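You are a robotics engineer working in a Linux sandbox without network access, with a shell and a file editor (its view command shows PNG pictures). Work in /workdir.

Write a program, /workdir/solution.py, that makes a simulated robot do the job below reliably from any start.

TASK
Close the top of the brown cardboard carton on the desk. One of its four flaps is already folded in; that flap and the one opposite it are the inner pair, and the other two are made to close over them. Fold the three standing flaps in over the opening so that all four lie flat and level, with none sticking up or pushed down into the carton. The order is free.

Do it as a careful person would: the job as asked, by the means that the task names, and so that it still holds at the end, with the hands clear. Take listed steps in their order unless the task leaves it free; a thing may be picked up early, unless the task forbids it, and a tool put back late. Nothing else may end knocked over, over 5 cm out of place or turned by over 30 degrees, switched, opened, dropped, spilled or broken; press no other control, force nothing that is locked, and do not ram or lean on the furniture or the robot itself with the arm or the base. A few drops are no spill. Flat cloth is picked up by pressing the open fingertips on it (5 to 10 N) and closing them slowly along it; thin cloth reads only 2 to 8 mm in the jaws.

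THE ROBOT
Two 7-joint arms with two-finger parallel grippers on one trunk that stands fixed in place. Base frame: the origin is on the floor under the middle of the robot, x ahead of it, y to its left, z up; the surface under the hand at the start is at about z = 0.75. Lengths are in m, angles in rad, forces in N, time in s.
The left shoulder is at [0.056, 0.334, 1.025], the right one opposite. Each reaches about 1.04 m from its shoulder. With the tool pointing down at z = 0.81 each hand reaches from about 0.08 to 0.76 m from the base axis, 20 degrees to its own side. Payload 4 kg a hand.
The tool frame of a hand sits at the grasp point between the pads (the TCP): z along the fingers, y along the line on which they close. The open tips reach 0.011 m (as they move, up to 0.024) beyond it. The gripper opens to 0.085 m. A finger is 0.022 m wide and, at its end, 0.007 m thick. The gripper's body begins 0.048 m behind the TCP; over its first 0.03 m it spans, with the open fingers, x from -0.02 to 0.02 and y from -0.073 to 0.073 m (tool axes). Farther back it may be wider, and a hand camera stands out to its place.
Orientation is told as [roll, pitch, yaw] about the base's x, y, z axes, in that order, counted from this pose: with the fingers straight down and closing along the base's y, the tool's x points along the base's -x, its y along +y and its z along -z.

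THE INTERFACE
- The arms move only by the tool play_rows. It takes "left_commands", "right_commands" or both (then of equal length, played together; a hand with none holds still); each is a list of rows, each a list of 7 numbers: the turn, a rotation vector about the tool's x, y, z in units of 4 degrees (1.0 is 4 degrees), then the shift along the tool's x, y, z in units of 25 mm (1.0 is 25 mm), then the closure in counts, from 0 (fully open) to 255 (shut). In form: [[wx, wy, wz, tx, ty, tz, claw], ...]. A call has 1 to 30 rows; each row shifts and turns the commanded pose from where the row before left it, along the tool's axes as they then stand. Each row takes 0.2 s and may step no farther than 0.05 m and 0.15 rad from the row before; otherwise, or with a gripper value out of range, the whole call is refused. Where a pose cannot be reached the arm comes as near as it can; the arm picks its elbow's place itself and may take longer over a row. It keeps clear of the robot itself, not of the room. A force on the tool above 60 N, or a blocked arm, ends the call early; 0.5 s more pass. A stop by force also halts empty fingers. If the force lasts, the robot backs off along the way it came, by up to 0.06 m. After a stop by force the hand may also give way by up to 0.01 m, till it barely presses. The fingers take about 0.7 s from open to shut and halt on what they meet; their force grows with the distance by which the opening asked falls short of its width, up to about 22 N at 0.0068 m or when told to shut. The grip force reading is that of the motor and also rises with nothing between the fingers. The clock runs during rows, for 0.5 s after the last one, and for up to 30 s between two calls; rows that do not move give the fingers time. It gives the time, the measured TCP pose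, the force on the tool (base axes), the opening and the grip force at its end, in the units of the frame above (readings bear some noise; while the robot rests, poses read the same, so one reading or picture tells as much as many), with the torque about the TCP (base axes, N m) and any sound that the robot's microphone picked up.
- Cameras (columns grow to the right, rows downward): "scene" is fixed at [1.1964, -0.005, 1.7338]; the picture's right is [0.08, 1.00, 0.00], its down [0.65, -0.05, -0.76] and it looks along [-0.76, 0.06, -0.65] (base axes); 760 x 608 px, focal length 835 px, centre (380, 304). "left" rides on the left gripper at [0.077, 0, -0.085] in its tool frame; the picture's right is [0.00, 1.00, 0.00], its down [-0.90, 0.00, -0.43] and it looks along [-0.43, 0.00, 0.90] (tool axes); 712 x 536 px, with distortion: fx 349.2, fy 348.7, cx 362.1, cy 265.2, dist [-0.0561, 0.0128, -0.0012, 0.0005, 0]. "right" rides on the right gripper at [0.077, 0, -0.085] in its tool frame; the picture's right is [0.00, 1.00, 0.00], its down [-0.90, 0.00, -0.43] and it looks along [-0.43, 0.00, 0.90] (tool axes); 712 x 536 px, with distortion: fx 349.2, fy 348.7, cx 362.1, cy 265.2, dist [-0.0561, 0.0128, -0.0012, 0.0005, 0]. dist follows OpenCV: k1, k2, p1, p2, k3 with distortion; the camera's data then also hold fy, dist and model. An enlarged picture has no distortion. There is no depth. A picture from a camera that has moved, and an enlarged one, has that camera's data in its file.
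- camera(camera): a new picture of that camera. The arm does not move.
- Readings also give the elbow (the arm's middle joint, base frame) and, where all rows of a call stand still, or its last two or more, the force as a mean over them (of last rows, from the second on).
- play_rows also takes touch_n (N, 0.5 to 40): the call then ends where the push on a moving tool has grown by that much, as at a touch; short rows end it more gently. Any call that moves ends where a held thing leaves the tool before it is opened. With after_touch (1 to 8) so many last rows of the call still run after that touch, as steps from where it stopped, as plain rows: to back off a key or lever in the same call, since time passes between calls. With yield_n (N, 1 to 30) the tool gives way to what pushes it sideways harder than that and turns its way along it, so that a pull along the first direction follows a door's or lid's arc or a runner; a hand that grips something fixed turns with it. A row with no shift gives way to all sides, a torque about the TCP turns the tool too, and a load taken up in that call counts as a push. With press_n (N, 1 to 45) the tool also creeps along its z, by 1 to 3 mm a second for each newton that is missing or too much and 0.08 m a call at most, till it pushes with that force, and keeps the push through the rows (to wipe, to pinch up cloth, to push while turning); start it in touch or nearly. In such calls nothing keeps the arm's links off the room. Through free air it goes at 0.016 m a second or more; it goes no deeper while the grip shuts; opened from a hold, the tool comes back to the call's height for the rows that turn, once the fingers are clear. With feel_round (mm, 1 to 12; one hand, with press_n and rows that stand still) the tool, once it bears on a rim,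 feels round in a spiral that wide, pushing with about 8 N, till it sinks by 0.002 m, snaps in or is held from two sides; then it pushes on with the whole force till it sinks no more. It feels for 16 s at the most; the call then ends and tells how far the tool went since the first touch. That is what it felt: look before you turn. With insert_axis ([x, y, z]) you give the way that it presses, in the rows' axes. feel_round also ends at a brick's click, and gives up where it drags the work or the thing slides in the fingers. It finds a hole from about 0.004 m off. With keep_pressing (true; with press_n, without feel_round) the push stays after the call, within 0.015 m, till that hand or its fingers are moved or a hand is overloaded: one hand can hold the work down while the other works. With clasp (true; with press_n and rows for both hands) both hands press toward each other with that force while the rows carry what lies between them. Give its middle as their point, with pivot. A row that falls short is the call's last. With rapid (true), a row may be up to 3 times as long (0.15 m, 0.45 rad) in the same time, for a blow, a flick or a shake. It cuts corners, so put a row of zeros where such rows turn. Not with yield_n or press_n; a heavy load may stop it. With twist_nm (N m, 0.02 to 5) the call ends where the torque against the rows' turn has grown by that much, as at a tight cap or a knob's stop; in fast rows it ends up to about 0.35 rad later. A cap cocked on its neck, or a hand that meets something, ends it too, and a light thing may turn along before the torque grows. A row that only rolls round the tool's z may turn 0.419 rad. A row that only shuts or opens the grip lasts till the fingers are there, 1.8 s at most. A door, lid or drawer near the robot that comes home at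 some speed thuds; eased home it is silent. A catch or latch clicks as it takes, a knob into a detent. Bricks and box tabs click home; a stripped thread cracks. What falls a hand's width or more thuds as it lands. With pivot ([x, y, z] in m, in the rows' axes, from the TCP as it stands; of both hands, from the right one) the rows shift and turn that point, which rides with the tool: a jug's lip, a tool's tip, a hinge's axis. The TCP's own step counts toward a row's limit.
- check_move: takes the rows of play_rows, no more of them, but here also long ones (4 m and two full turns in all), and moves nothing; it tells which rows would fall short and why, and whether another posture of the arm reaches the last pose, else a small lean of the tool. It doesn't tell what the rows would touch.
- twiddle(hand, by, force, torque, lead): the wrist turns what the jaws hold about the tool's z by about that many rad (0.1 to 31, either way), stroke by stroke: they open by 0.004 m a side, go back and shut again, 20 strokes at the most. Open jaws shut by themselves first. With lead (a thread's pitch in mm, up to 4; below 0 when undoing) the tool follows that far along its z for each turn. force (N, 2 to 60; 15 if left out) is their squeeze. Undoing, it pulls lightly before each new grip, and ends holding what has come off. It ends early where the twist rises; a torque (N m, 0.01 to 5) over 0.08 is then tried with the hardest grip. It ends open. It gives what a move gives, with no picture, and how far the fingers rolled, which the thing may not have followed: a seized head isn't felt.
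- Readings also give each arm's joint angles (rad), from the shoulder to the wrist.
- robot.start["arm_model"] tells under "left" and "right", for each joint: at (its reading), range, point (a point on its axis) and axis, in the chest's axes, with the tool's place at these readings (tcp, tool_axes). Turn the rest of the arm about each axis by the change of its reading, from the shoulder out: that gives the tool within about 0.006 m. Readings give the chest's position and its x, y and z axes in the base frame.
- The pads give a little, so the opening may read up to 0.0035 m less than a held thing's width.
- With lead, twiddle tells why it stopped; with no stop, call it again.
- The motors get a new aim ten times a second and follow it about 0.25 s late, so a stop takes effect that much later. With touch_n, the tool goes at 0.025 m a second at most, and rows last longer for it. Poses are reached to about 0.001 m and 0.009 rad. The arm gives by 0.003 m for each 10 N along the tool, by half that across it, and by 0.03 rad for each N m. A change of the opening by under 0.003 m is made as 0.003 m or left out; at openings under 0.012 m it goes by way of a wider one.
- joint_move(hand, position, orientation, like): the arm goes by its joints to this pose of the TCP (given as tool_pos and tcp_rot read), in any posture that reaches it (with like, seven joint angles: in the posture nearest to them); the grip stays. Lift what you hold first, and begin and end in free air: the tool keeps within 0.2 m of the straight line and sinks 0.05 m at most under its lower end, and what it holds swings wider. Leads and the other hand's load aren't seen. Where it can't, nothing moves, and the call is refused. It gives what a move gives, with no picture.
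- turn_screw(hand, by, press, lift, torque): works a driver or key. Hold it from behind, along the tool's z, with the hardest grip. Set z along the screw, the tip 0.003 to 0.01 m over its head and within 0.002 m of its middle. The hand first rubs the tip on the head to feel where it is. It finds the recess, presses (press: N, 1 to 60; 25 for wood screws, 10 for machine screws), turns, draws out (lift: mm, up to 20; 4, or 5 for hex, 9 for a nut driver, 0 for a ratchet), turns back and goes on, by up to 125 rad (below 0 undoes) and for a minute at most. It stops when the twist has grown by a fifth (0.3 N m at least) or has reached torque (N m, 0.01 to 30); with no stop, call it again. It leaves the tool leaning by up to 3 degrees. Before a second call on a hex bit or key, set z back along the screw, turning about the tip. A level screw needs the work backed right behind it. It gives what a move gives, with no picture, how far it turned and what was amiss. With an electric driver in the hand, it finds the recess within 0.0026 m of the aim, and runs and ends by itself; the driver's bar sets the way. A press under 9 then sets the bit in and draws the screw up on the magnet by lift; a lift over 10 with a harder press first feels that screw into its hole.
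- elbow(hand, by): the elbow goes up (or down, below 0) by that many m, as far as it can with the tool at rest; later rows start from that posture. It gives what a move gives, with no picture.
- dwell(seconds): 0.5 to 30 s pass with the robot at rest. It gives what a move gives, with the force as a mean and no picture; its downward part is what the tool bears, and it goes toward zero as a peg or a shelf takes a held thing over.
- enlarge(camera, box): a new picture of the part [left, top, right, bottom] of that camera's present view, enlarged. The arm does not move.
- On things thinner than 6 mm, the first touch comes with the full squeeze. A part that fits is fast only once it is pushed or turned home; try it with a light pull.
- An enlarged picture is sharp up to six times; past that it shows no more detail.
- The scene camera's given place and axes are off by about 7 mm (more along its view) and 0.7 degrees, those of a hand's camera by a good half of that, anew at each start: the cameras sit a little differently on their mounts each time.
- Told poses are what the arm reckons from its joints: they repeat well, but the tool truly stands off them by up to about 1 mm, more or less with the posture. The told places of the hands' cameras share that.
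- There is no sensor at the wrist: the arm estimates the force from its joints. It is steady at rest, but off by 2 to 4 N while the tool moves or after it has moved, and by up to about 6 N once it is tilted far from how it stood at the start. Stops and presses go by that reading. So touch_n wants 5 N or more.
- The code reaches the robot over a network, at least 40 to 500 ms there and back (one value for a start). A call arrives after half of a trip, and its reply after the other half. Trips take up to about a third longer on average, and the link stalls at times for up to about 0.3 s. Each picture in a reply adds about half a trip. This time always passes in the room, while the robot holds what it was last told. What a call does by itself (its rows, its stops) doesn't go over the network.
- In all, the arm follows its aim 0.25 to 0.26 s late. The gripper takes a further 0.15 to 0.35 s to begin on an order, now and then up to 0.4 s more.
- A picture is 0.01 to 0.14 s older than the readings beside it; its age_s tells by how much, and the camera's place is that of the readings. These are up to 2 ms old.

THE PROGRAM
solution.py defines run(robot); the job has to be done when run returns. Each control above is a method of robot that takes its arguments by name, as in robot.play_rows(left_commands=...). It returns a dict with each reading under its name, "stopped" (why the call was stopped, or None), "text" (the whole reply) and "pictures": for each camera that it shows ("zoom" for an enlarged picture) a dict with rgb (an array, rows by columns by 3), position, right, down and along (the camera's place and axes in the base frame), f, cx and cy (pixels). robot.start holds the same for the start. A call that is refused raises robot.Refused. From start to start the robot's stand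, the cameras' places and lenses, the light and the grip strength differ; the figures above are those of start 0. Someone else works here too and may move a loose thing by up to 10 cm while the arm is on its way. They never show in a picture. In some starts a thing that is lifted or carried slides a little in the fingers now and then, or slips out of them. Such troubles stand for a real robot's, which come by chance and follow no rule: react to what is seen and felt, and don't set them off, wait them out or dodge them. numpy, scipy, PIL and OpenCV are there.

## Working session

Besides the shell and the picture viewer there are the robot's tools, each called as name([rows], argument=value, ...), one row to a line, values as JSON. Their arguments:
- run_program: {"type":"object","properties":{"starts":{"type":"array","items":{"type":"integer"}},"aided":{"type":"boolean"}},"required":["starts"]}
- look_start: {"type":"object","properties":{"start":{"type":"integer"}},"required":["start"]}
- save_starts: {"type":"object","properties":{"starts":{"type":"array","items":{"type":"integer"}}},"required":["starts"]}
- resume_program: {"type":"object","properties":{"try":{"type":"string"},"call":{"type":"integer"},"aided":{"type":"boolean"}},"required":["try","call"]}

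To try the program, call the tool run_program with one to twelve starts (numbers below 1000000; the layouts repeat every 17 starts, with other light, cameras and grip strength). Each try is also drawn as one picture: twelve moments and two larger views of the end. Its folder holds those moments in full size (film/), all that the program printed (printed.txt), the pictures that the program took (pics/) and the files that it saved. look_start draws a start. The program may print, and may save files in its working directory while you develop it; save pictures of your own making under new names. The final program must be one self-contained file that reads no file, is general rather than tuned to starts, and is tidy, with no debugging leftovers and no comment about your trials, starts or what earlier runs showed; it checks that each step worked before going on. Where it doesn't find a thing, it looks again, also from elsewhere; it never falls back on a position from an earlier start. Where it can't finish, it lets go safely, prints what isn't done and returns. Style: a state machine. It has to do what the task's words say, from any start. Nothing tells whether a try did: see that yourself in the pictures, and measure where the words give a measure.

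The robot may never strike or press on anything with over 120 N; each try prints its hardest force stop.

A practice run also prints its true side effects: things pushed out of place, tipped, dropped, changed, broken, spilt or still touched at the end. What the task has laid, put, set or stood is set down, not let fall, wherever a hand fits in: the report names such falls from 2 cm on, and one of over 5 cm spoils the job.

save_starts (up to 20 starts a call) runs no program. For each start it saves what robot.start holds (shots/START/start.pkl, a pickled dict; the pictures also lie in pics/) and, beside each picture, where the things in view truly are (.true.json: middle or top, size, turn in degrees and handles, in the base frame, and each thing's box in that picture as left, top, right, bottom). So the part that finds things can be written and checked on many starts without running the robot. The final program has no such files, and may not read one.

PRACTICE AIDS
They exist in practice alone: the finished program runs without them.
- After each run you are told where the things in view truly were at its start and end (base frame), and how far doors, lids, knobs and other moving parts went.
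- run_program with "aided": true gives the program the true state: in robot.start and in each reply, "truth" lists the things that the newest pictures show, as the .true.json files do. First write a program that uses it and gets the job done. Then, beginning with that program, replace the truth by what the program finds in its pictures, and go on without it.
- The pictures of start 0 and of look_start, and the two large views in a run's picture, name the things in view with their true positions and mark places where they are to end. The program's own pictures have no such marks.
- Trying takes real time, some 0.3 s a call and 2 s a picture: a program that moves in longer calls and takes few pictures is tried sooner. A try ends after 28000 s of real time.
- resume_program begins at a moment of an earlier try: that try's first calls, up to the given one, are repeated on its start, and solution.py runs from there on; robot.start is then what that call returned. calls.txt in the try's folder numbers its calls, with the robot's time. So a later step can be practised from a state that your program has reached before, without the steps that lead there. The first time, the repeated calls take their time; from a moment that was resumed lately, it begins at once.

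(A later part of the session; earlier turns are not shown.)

View /workdir/runs/009_start104/film.png

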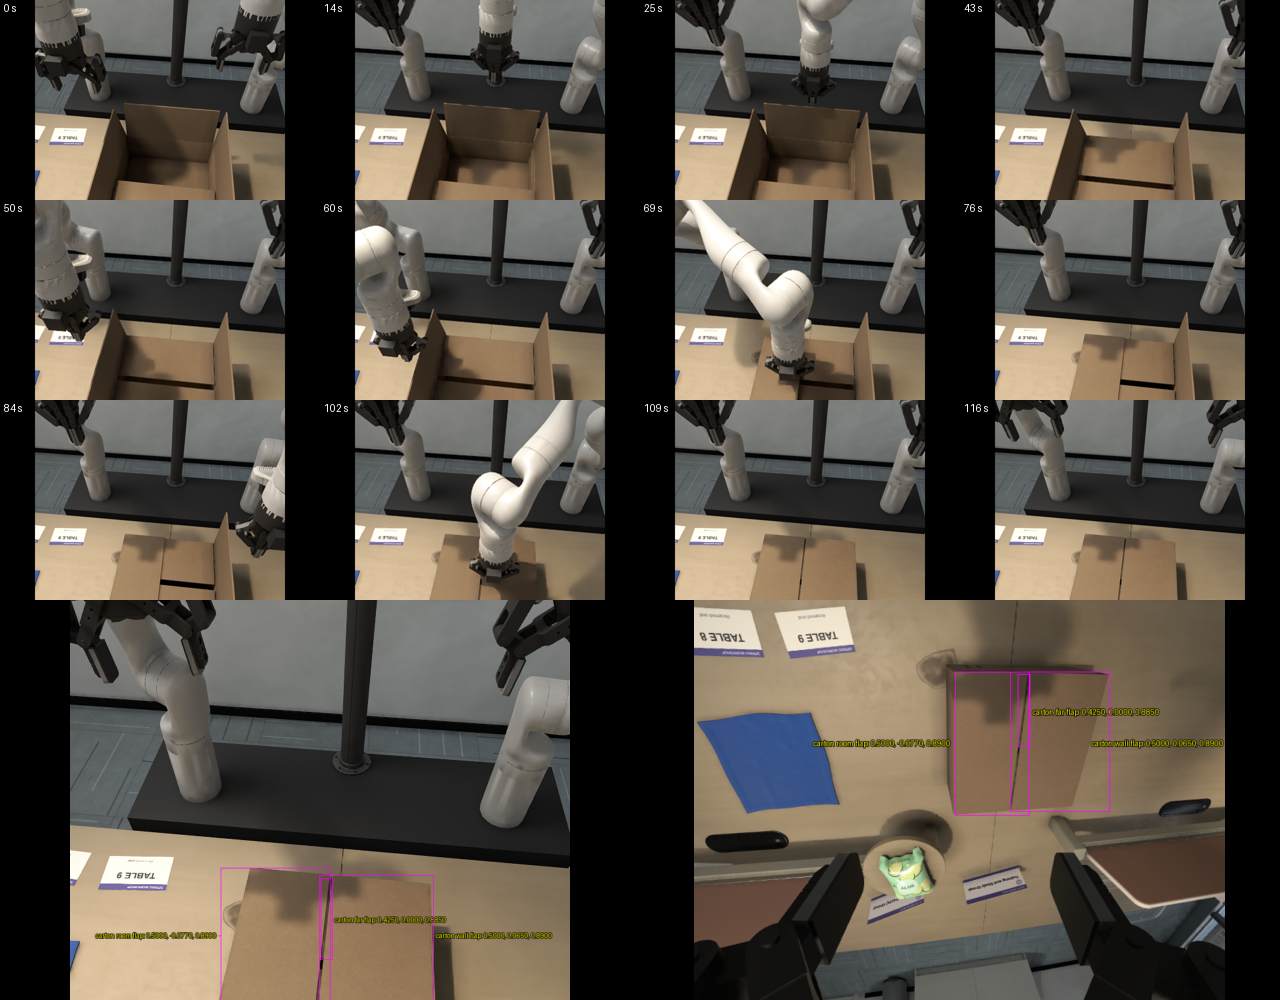

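View /workdir/runs/009_start111/film.png

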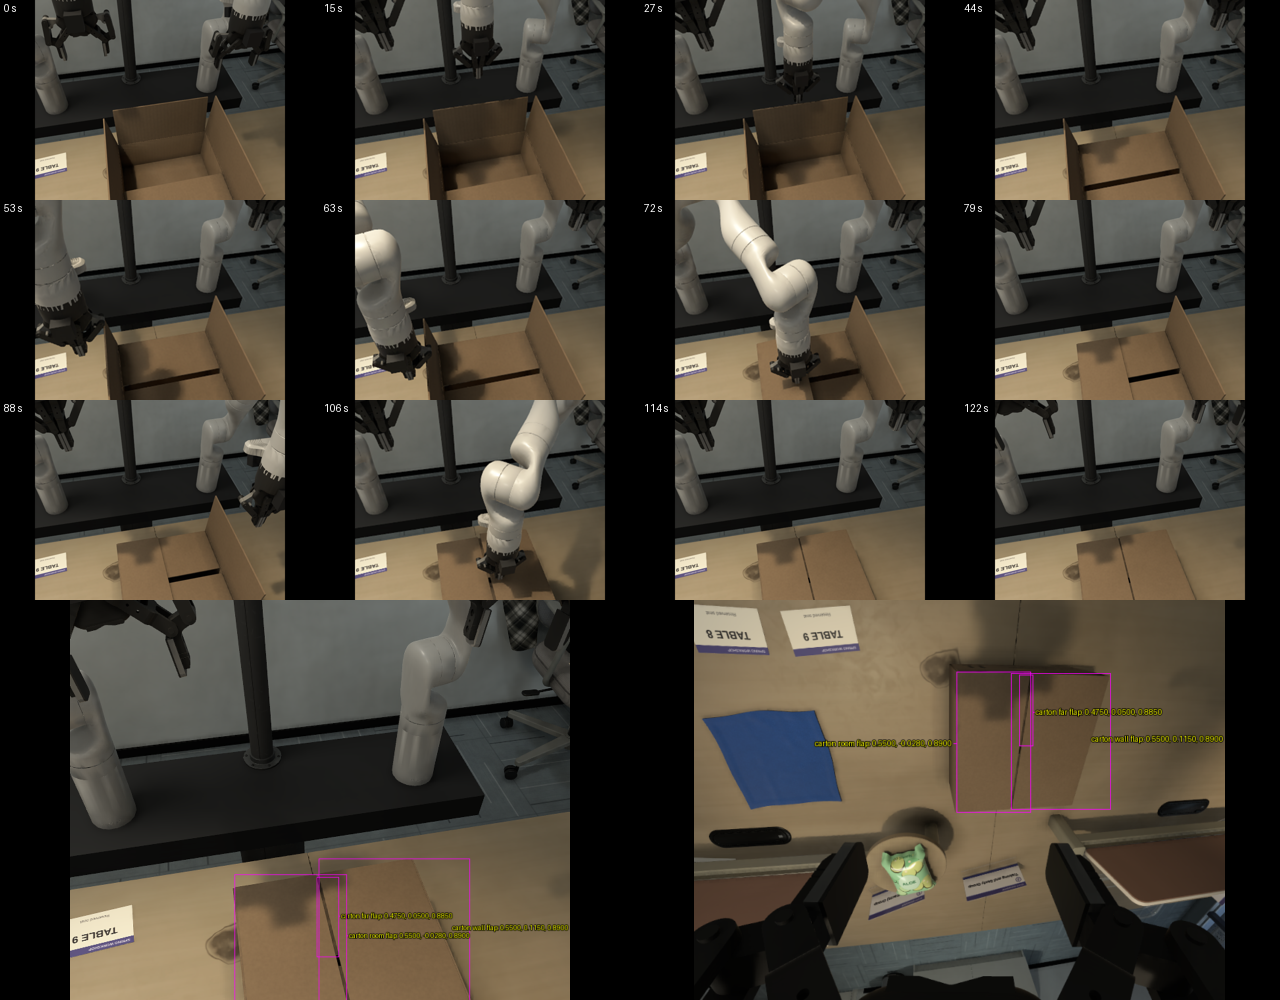

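```bash
cd /workdir; cat runs/009_start111/calls.txt | cut -c1-170; ls runs/009_start111 runs/009_start111/film
```

```text
1 2.0 s play_rows
2 2.4 s camera
3 3.0 s camera
4 3.7 s camera
5 14.8 s play_rows
6 15.2 s camera
7 16.0 s camera
8 16.7 s camera
9 26.7 s play_rows
10 36.3 s play_rows
11 39.3 s play_rows
12 43.8 s play_rows
13 44.1 s camera
14 44.9 s camera
15 45.5 s camera
16 52.8 s play_rows
17 53.1 s camera
18 53.8 s camera
19 54.5 s camera
20 62.9 s play_rows
21 71.8 s play_rows
22 74.8 s play_rows
23 78.9 s play_rows
24 79.3 s camera
25 80.1 s camera
26 80.8 s camera
27 87.2 s play_rows
28 87.6 s camera
29 88.3 s camera
30 89.0 s camera
31 96.3 s play_rows
32 106.2 s play_rows
33 109.3 s play_rows
34 113.7 s play_rows
35 114.0 s camera
36 114.8 s camera
37 115.5 s camera
38 119.2 s play_rows
39 121.3 s play_rows
runs/009_start111:
calls.txt
film
film.png
pics
printed.txt
solution.py

runs/009_start111/film:
00_0s.png
01_15s.png
02_27s.png
03_44s.png
04_53s.png
05_63s.png
06_72s.png
07_79s.png
08_88s.png
09_106s.png
10_114s.png
11_122s.png
```

run_program(starts=[1234,5077,20411,33333,48260,77019,150002,271828,314159,500501,777778,987654])

```text
start 1234: the program ran to its end; ended at 119 s after 39 calls; force stops 0; side effects: none; picture: runs/010_start1234/film.png
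truly, at the start (base frame, m): carton far flap middle [0.395, 0.0, 0.952], turned to 10.0 degrees (shut -90.0, open 72.0); carton wall flap middle [0.55, 0.146, 0.966], turned to 3.0 degrees (shut -90.0, open 3.0); carton room flap middle [0.55, -0.152, 0.953], turned to 10.0 degrees (shut -90.0, open 128.0); carton near flap middle [0.625, 0.0, 0.885], turned to -90.0 degrees (shut -90.0, open 104.0); open carton middle [0.55, 0.0, 0.82], turned 90.0 degrees; place card middle [0.35, -0.39, 0.751], turned -85.0 degrees
truly, at the end (base frame, m): carton far flap middle [0.475, 0.0, 0.885], turned to -90.0 degrees (shut -90.0, open 72.0); carton wall flap middle [0.55, 0.065, 0.89], turned to -90.0 degrees (shut -90.0, open 3.0); carton room flap middle [0.55, -0.077, 0.89], turned to -90.0 degrees (shut -90.0, open 128.0)
truly, parts that move: carton far flap turns from -90 (shut) to 72 (open) degrees: 10 at the start, -90 to 10 on the way, -90 at the end; carton wall flap turns from -90 (shut) to 3 (open) degrees: 3 at the start, -90 to 3 on the way, -90 at the end; carton room flap turns from -90 (shut) to 128 (open) degrees: 10 at the start, -90 to 10 on the way, -90 at the end; carton near flap turns from -90 (shut) to 104 (open) degrees: -90 at the start, -90 to -90 on the way, -90 at the end
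Done: all four flaps lie flat.

start 5077: the program ran to its end; ended at 107 s after 39 calls; force stops 0; side effects: none; picture: runs/010_start5077/film.png
truly, at the start (base frame, m): carton far flap middle [0.345, 0.0, 0.952], turned to 10.0 degrees (shut -90.0, open 72.0); carton wall flap middle [0.5, 0.146, 0.966], turned to 3.0 degrees (shut -90.0, open 3.0); carton room flap middle [0.5, -0.153, 0.953], turned to 10.0 degrees (shut -90.0, open 128.0); carton near flap middle [0.575, 0.0, 0.885], turned to -90.0 degrees (shut -90.0, open 104.0); open carton middle [0.5, 0.0, 0.82], turned 90.0 degrees; wet wipes pack middle [0.793, -0.255, 0.926]; place card middle [0.3, -0.39, 0.751], turned -85.0 degrees; back leaf of the table 9 card middle [0.3, -0.39, 0.75], turned to -0.0 degrees (shut 0.0, open 180.0)
truly, at the end (base frame, m): carton far flap middle [0.425, 0.0, 0.885], turned to -90.0 degrees (shut -90.0, open 72.0); carton wall flap middle [0.5, 0.065, 0.89], turned to -90.0 degrees (shut -90.0, open 3.0); carton room flap middle [0.5, -0.077, 0.89], turned to -90.0 degrees (shut -90.0, open 128.0)
truly, parts that move: carton far flap turns from -90 (shut) to 72 (open) degrees: 10 at the start, -90 to 10 on the way, -90 at the end; carton wall flap turns from -90 (shut) to 3 (open) degrees: 3 at the start, -90 to 3 on the way, -90 at the end; carton room flap turns from -90 (shut) to 128 (open) degrees: 10 at the start, -90 to 10 on the way, -90 at the end; carton near flap turns from -90 (shut) to 104 (open) degrees: -90 at the start, -90 to -90 on the way, -90 at the end; back leaf of the table 9 card turns from 0 (shut) to 180 (open) degrees: -0 at the start, -0 to -0 on the way, -0 at the end
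Done: all four flaps lie flat.

start 20411: the program ran to its end; ended at 116 s after 39 calls; force stops 0; side effects: none; picture: runs/010_start20411/film.png
truly, at the start (base frame, m): carton far flap middle [0.345, 0.0, 0.952], turned to 10.0 degrees (shut -90.0, open 72.0); carton wall flap middle [0.5, 0.146, 0.966], turned to 3.0 degrees (shut -90.0, open 3.0); carton room flap middle [0.5, -0.152, 0.953], turned to 10.0 degrees (shut -90.0, open 128.0); carton near flap middle [0.575, 0.0, 0.885], turned to -90.0 degrees (shut -90.0, open 104.0); open carton middle [0.5, 0.0, 0.82], turned 90.0 degrees; wet wipes pack middle [0.793, -0.255, 0.926]
truly, at the end (base frame, m): carton far flap middle [0.425, 0.0, 0.885], turned to -90.0 degrees (shut -90.0, open 72.0); carton wall flap middle [0.5, 0.065, 0.89], turned to -90.0 degrees (shut -90.0, open 3.0); carton room flap middle [0.5, -0.077, 0.89], turned to -90.0 degrees (shut -90.0, open 128.0)
truly, parts that move: carton far flap turns from -90 (shut) to 72 (open) degrees: 10 at the start, -90 to 10 on the way, -90 at the end; carton wall flap turns from -90 (shut) to 3 (open) degrees: 3 at the start, -90 to 3 on the way, -90 at the end; carton room flap turns from -90 (shut) to 128 (open) degrees: 10 at the start, -90 to 10 on the way, -90 at the end; carton near flap turns from -90 (shut) to 104 (open) degrees: -90 at the start, -90 to -90 on the way, -90 at the end
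Done: all four flaps lie flat.

start 33333: the program ran to its end; ended at 107 s after 39 calls; force stops 0; side effects: none; picture: runs/010_start33333/film.png
truly, at the start (base frame, m): carton far flap middle [0.395, 0.0, 0.952], turned to 10.0 degrees (shut -90.0, open 72.0); carton wall flap middle [0.55, 0.146, 0.966], turned to 3.0 degrees (shut -90.0, open 3.0); carton room flap middle [0.55, -0.152, 0.953], turned to 10.0 degrees (shut -90.0, open 128.0); carton near flap middle [0.625, 0.0, 0.885], turned to -90.0 degrees (shut -90.0, open 104.0); open carton middle [0.55, 0.0, 0.82], turned 90.0 degrees
truly, at the end (base frame, m): carton far flap middle [0.475, 0.0, 0.885], turned to -90.0 degrees (shut -90.0, open 72.0); carton wall flap middle [0.55, 0.065, 0.89], turned to -90.0 degrees (shut -90.0, open 3.0); carton room flap middle [0.55, -0.077, 0.89], turned to -90.0 degrees (shut -90.0, open 128.0)
truly, parts that move: carton far flap turns from -90 (shut) to 72 (open) degrees: 10 at the start, -90 to 10 on the way, -90 at the end; carton wall flap turns from -90 (shut) to 3 (open) degrees: 3 at the start, -90 to 3 on the way, -90 at the end; carton room flap turns from -90 (shut) to 128 (open) degrees: 10 at the start, -90 to 10 on the way, -90 at the end; carton near flap turns from -90 (shut) to 104 (open) degrees: -90 at the start, -90 to -90 on the way, -90 at the end
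Done: all four flaps lie flat.

start 48260: the program ran to its end; ended at 108 s after 39 calls; force stops 0; side effects: none; picture: runs/010_start48260/film.png
truly, at the start (base frame, m): carton far flap middle [0.345, 0.0, 0.952], turned to 10.0 degrees (shut -90.0, open 72.0); carton wall flap middle [0.5, 0.146, 0.966], turned to 3.0 degrees (shut -90.0, open 3.0); carton room flap middle [0.5, -0.153, 0.953], turned to 10.0 degrees (shut -90.0, open 128.0); carton near flap middle [0.575, 0.0, 0.885], turned to -90.0 degrees (shut -90.0, open 104.0); open carton middle [0.5, 0.0, 0.82], turned 90.0 degrees
truly, at the end (base frame, m): carton far flap middle [0.425, 0.0, 0.885], turned to -90.0 degrees (shut -90.0, open 72.0); carton wall flap middle [0.5, 0.065, 0.89], turned to -90.0 degrees (shut -90.0, open 3.0); carton room flap middle [0.5, -0.077, 0.89], turned to -90.0 degrees (shut -90.0, open 128.0)
truly, parts that move: carton far flap turns from -90 (shut) to 72 (open) degrees: 10 at the start, -90 to 10 on the way, -90 at the end; carton wall flap turns from -90 (shut) to 3 (open) degrees: 3 at the start, -90 to 3 on the way, -90 at the end; carton room flap turns from -90 (shut) to 128 (open) degrees: 10 at the start, -90 to 10 on the way, -90 at the end; carton near flap turns from -90 (shut) to 104 (open) degrees: -90 at the start, -90 to -90 on the way, -90 at the end
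Done: all four flaps lie flat.

start 77019: the program ran to its end; ended at 110 s after 39 calls; force stops 0; side effects: none; picture: runs/010_start77019/film.png
truly, at the start (base frame, m): carton far flap middle [0.395, 0.05, 0.952], turned to 10.0 degrees (shut -90.0, open 72.0); carton wall flap middle [0.55, 0.196, 0.966], turned to 3.0 degrees (shut -90.0, open 3.0); carton room flap middle [0.55, -0.102, 0.953], turned to 10.0 degrees (shut -90.0, open 128.0); carton near flap middle [0.625, 0.05, 0.885], turned to -90.0 degrees (shut -90.0, open 104.0); open carton middle [0.55, 0.05, 0.82], turned 90.0 degrees
truly, at the end (base frame, m): carton far flap middle [0.475, 0.05, 0.885], turned to -90.0 degrees (shut -90.0, open 72.0); carton wall flap middle [0.55, 0.115, 0.89], turned to -90.0 degrees (shut -90.0, open 3.0); carton room flap middle [0.55, -0.027, 0.89], turned to -90.0 degrees (shut -90.0, open 128.0)
truly, parts that move: carton far flap turns from -90 (shut) to 72 (open) degrees: 10 at the start, -90 to 10 on the way, -90 at the end; carton wall flap turns from -90 (shut) to 3 (open) degrees: 3 at the start, -90 to 3 on the way, -90 at the end; carton room flap turns from -90 (shut) to 128 (open) degrees: 10 at the start, -90 to 10 on the way, -90 at the end; carton near flap turns from -90 (shut) to 104 (open) degrees: -90 at the start, -90 to -90 on the way, -90 at the end; back leaf of the table 9 card turns from 0 (shut) to 180 (open) degrees: -0 at the start, -0 to -0 on the way, -0 at the end
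Done: all four flaps lie flat.

start 150002: the program ran to its end; ended at 110 s after 39 calls; force stops 0; side effects: none; picture: runs/010_start150002/film.png
truly, at the start (base frame, m): carton far flap middle [0.345, 0.0, 0.952], turned to 10.0 degrees (shut -90.0, open 72.0); carton wall flap middle [0.5, 0.146, 0.966], turned to 3.0 degrees (shut -90.0, open 3.0); carton room flap middle [0.5, -0.153, 0.953], turned to 10.0 degrees (shut -90.0, open 128.0); carton near flap middle [0.575, 0.0, 0.885], turned to -90.0 degrees (shut -90.0, open 104.0); open carton middle [0.5, 0.0, 0.82], turned 90.0 degrees; wet wipes pack middle [0.793, -0.255, 0.926]
truly, at the end (base frame, m): carton far flap middle [0.425, 0.0, 0.885], turned to -90.0 degrees (shut -90.0, open 72.0); carton wall flap middle [0.5, 0.065, 0.89], turned to -90.0 degrees (shut -90.0, open 3.0); carton room flap middle [0.5, -0.077, 0.89], turned to -90.0 degrees (shut -90.0, open 128.0)
truly, parts that move: carton far flap turns from -90 (shut) to 72 (open) degrees: 10 at the start, -90 to 10 on the way, -90 at the end; carton wall flap turns from -90 (shut) to 3 (open) degrees: 3 at the start, -90 to 3 on the way, -90 at the end; carton room flap turns from -90 (shut) to 128 (open) degrees: 10 at the start, -90 to 10 on the way, -90 at the end; carton near flap turns from -90 (shut) to 104 (open) degrees: -90 at the start, -90 to -90 on the way, -90 at the end
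Done: all four flaps lie flat.

start 271828: the program ran to its end; ended at 119 s after 39 calls; force stops 0; side effects: none; picture: runs/010_start271828/film.png
truly, at the start (base frame, m): carton far flap middle [0.345, 0.0, 0.952], turned to 10.0 degrees (shut -90.0, open 72.0); carton wall flap middle [0.5, 0.146, 0.966], turned to 3.0 degrees (shut -90.0, open 3.0); carton room flap middle [0.5, -0.153, 0.953], turned to 10.0 degrees (shut -90.0, open 128.0); carton near flap middle [0.575, 0.0, 0.885], turned to -90.0 degrees (shut -90.0, open 104.0); open carton middle [0.5, 0.0, 0.82], turned 90.0 degrees
truly, at the end (base frame, m): carton far flap middle [0.425, 0.0, 0.885], turned to -90.0 degrees (shut -90.0, open 72.0); carton wall flap middle [0.5, 0.065, 0.89], turned to -90.0 degrees (shut -90.0, open 3.0); carton room flap middle [0.5, -0.078, 0.89], turned to -90.0 degrees (shut -90.0, open 128.0)
truly, parts that move: carton far flap turns from -90 (shut) to 72 (open) degrees: 10 at the start, -90 to 10 on the way, -90 at the end; carton wall flap turns from -90 (shut) to 3 (open) degrees: 3 at the start, -90 to 3 on the way, -90 at the end; carton room flap turns from -90 (shut) to 128 (open) degrees: 10 at the start, -90 to 10 on the way, -90 at the end; carton near flap turns from -90 (shut) to 104 (open) degrees: -90 at the start, -90 to -90 on the way, -90 at the end
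Done: all four flaps lie flat.

start 314159: the program ran to its end; ended at 109 s after 39 calls; force stops 0; side effects: none; picture: runs/010_start314159/film.png
truly, at the start (base frame, m): carton far flap middle [0.345, 0.0, 0.952], turned to 10.0 degrees (shut -90.0, open 72.0); carton wall flap middle [0.5, 0.146, 0.966], turned to 3.0 degrees (shut -90.0, open 3.0); carton room flap middle [0.5, -0.152, 0.953], turned to 10.0 degrees (shut -90.0, open 128.0); carton near flap middle [0.575, 0.0, 0.885], turned to -90.0 degrees (shut -90.0, open 104.0); open carton middle [0.5, 0.0, 0.82], turned 90.0 degrees; place card middle [0.3, -0.39, 0.751], turned -85.0 degrees; back leaf of the table 9 card middle [0.3, -0.39, 0.75], turned to -0.0 degrees (shut 0.0, open 180.0); wet wipes pack middle [0.793, -0.255, 0.926]
truly, at the end (base frame, m): carton far flap middle [0.425, 0.0, 0.885], turned to -90.0 degrees (shut -90.0, open 72.0); carton wall flap middle [0.5, 0.065, 0.89], turned to -90.0 degrees (shut -90.0, open 3.0); carton room flap middle [0.5, -0.077, 0.89], turned to -90.0 degrees (shut -90.0, open 128.0)
truly, parts that move: carton far flap turns from -90 (shut) to 72 (open) degrees: 10 at the start, -90 to 10 on the way, -90 at the end; carton wall flap turns from -90 (shut) to 3 (open) degrees: 3 at the start, -90 to 3 on the way, -90 at the end; carton room flap turns from -90 (shut) to 128 (open) degrees: 10 at the start, -90 to 10 on the way, -90 at the end; carton near flap turns from -90 (shut) to 104 (open) degrees: -90 at the start, -90 to -90 on the way, -90 at the end; back leaf of the table 9 card turns from 0 (shut) to 180 (open) degrees: -0 at the start, -0 to -0 on the way, -0 at the end
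Done: all four flaps lie flat.

start 500501: the program ran to its end; ended at 114 s after 39 calls; force stops 0; side effects: none; picture: runs/010_start500501/film.png
truly, at the start (base frame, m): carton far flap middle [0.395, 0.0, 0.952], turned to 10.0 degrees (shut -90.0, open 72.0); carton wall flap middle [0.55, 0.146, 0.966], turned to 3.0 degrees (shut -90.0, open 3.0); carton room flap middle [0.55, -0.152, 0.953], turned to 10.0 degrees (shut -90.0, open 128.0); carton near flap middle [0.625, 0.0, 0.885], turned to -90.0 degrees (shut -90.0, open 104.0); open carton middle [0.55, 0.0, 0.82], turned 90.0 degrees
truly, at the end (base frame, m): carton far flap middle [0.475, 0.0, 0.885], turned to -90.0 degrees (shut -90.0, open 72.0); carton wall flap middle [0.55, 0.065, 0.89], turned to -90.0 degrees (shut -90.0, open 3.0); carton room flap middle [0.55, -0.077, 0.89], turned to -90.0 degrees (shut -90.0, open 128.0)
truly, parts that move: carton far flap turns from -90 (shut) to 72 (open) degrees: 10 at the start, -90 to 10 on the way, -90 at the end; carton wall flap turns from -90 (shut) to 3 (open) degrees: 3 at the start, -90 to 3 on the way, -90 at the end; carton room flap turns from -90 (shut) to 128 (open) degrees: 10 at the start, -90 to 10 on the way, -90 at the end; carton near flap turns from -90 (shut) to 104 (open) degrees: -90 at the start, -90 to -90 on the way, -90 at the end
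Done: all four flaps lie flat.

start 777778: the program ran to its end; ended at 123 s after 39 calls; force stops 0; side effects: none; picture: runs/010_start777778/film.png
truly, at the start (base frame, m): carton far flap middle [0.345, 0.0, 0.952], turned to 10.0 degrees (shut -90.0, open 72.0); carton wall flap middle [0.5, 0.146, 0.966], turned to 3.0 degrees (shut -90.0, open 3.0); carton room flap middle [0.5, -0.152, 0.953], turned to 10.0 degrees (shut -90.0, open 128.0); carton near flap middle [0.575, 0.0, 0.885], turned to -90.0 degrees (shut -90.0, open 104.0); open carton middle [0.5, 0.0, 0.82], turned 90.0 degrees; wet wipes pack middle [0.793, -0.255, 0.926]
truly, at the end (base frame, m): carton far flap middle [0.425, 0.0, 0.885], turned to -90.0 degrees (shut -90.0, open 72.0); carton wall flap middle [0.5, 0.065, 0.89], turned to -90.0 degrees (shut -90.0, open 3.0); carton room flap middle [0.5, -0.077, 0.89], turned to -90.0 degrees (shut -90.0, open 128.0)
truly, parts that move: carton far flap turns from -90 (shut) to 72 (open) degrees: 10 at the start, -90 to 10 on the way, -90 at the end; carton wall flap turns from -90 (shut) to 3 (open) degrees: 3 at the start, -90 to 3 on the way, -90 at the end; carton room flap turns from -90 (shut) to 128 (open) degrees: 10 at the start, -90 to 10 on the way, -90 at the end; carton near flap turns from -90 (shut) to 104 (open) degrees: -90 at the start, -90 to -90 on the way, -90 at the end; back leaf of the table 9 card turns from 0 (shut) to 180 (open) degrees: -0 at the start, -0 to -0 on the way, -0 at the end
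Done: all four flaps lie flat.

start 987654: the program ran to its end; ended at 107 s after 39 calls; force stops 0; side effects: none; picture: runs/010_start987654/film.png
truly, at the start (base frame, m): carton far flap middle [0.345, 0.0, 0.952], turned to 10.0 degrees (shut -90.0, open 72.0); carton wall flap middle [0.5, 0.146, 0.966], turned to 3.0 degrees (shut -90.0, open 3.0); carton room flap middle [0.5, -0.153, 0.953], turned to 10.0 degrees (shut -90.0, open 128.0); carton near flap middle [0.575, 0.0, 0.885], turned to -90.0 degrees (shut -90.0, open 104.0); open carton middle [0.5, 0.0, 0.82], turned 90.0 degrees; place card middle [0.3, -0.39, 0.751], turned -85.0 degrees; wet wipes pack middle [0.793, -0.255, 0.926]
truly, at the end (base frame, m): carton far flap middle [0.425, 0.0, 0.885], turned to -90.0 degrees (shut -90.0, open 72.0); carton wall flap middle [0.5, 0.065, 0.89], turned to -90.0 degrees (shut -90.0, open 3.0); carton room flap middle [0.5, -0.078, 0.89], turned to -90.0 degrees (shut -90.0, open 128.0)
truly, parts that move: carton far flap turns from -90 (shut) to 72 (open) degrees: 10 at the start, -90 to 10 on the way, -90 at the end; carton wall flap turns from -90 (shut) to 3 (open) degrees: 3 at the start, -90 to 3 on the way, -90 at the end; carton room flap turns from -90 (shut) to 128 (open) degrees: 10 at the start, -90 to 10 on the way, -90 at the end; carton near flap turns from -90 (shut) to 104 (open) degrees: -90 at the start, -90 to -90 on the way, -90 at the end
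Done: all four flaps lie flat.
```

```bash
cd /workdir; export OMP_NUM_THREADS=1 OPENBLAS_NUM_THREADS=1; cmp solution.py runs/010_start987654/solution.py && echo same file; cat > dev/mock.py <<'EOF'
import pickle, runpy, numpy as np, glob, copy
from scipy.spatial.transform import Rotation
G=runpy.run_path('/workdir/solution.py')
start=pickle.load(open(sorted(glob.glob('/workdir/shots/*/start.pkl'))[0],'rb'))
D=pickle.load(open('/workdir/runs/008_start3/data.pkl','rb'))
class Mock:
    class Refused(Exception): pass
    def __init__(s,mode): s.start=start; s.r={k:v for k,v in start.items() if k!='pictures'}; s.mode=mode; s.n=0; s.claw=None
    def play_rows(s,touch_n=None,**c):
        s.n+=1
        if s.mode=='refuse' and s.n==2: raise s.Refused('test')
        s.r=dict(s.r,stopped=None)
        if s.mode=='blocked' and touch_n: s.r['stopped']='touch'; return s.r
        for k,rows in c.items():
            h=k.split('_')[0]; p=np.array(s.r[h+'_tool_pos']); R=G['tool_axes'](s.r[h+'_tcp_rot'])
            assert 1<=len(rows)<=30
            for w in rows:
                assert np.linalg.norm(w[3:6])*.025<=.05 and np.linalg.norm(w[:3])*np.radians(4)<=.15
                p=p+R@np.array(w[3:6])*.025; R=R@Rotation.from_rotvec(np.array(w[:3])*np.radians(4)).as_matrix(); s.claw=w[6]
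            s.r[h+'_tool_pos']=p.tolist(); s.r[h+'_tcp_rot']=Rotation.from_matrix(R@G['TOOL_DOWN']).as_euler('xyz').tolist()
        return s.r
    def camera(s,camera):
        p=dict(D[0]['pics'][camera])
        if s.mode=='blank': p['rgb']=np.zeros_like(p['rgb'])
        if s.mode=='elsewhere': p['rgb']=np.ascontiguousarray(np.roll(p['rgb'][::-1,::-1],200,1))
        return {'pictures':{camera:p}}
for mode in ('blank','elsewhere','refuse','blocked'):
    print('==',mode); m=Mock(mode); G['run'](m); print('calls',m.n,'claw',m.claw,np.round(m.r['left_tool_pos'],2),np.round(m.r['right_tool_pos'],2))
EOF
time python dev/mock.py
```

```text
same file
== blank
Stopped: the carton could not be found.
Not done: no flap has been folded.
calls 8 claw 0 [0.41 0.19 1.29] [ 0.41 -0.19  1.29]
== elsewhere
Stopped: the carton could not be found.
Not done: no flap has been folded.
calls 8 claw 0 [0.41 0.19 1.29] [ 0.41 -0.19  1.29]
== refuse
Stopped: the robot refused a call (test).
Not done: not flat are the second inner flap, the short outer flap, the long outer flap.
calls 4 claw 0 [0.44 0.24 1.29] [ 0.44 -0.14  1.29]
== blocked
second inner flap: the fingers met something on the way down; looking again.
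second inner flap: the fingers met something on the way down; looking again.
second inner flap: the fingers met something on the way down; looking again.
second inner flap: the fingers met something on the way down; looking again.
Not done: not flat are the second inner flap, the short outer flap, the long outer flap.
calls 15 claw 0 [0.44 0.24 1.29] [ 0.44 -0.14  1.29]
real	2m8.356s
user	2m4.330s
sys	0m1.677s
```

View /workdir/runs/010_start500501/film.png

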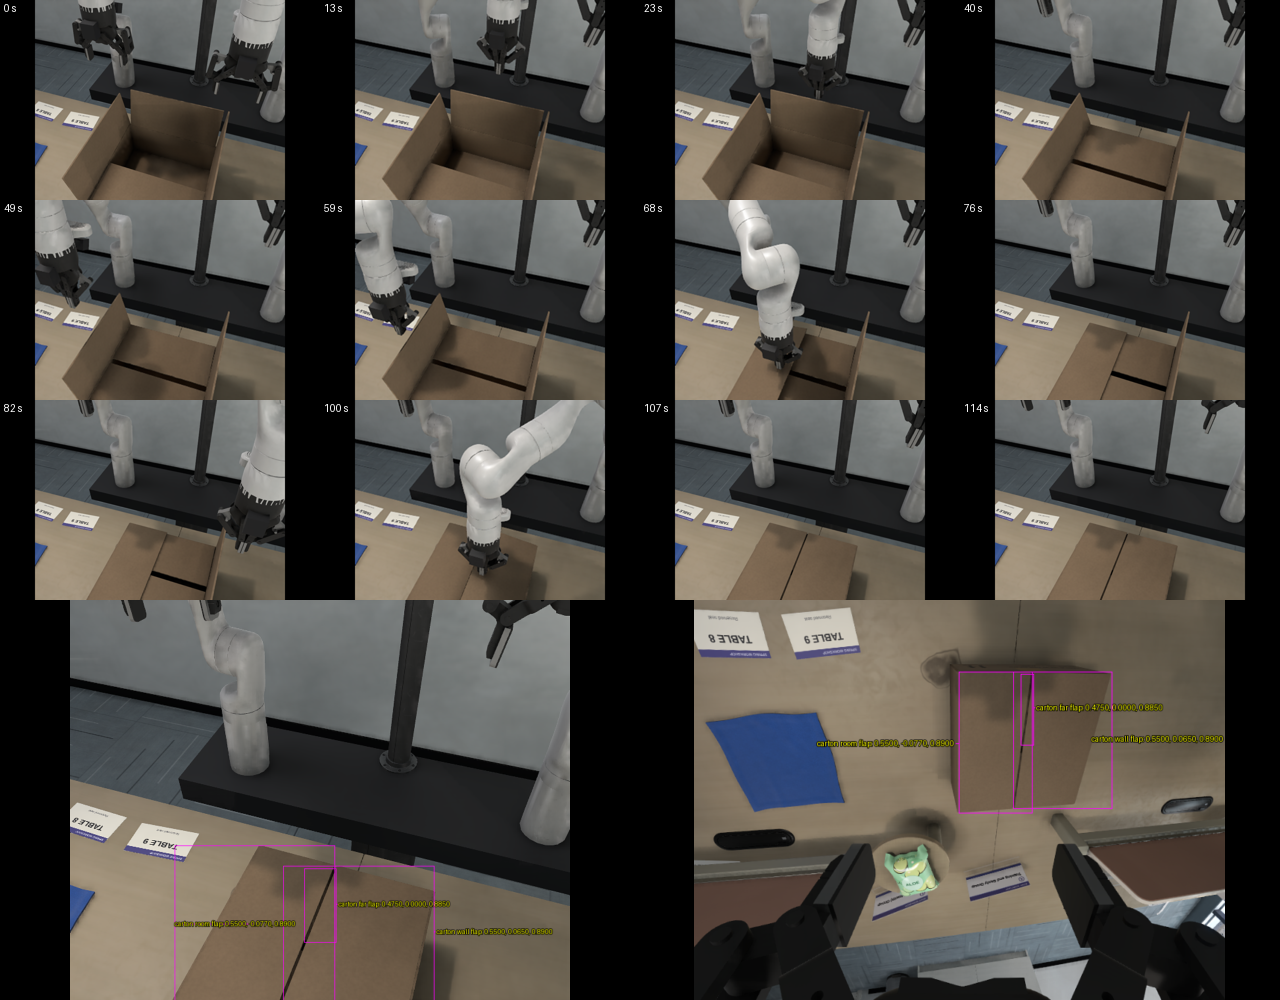

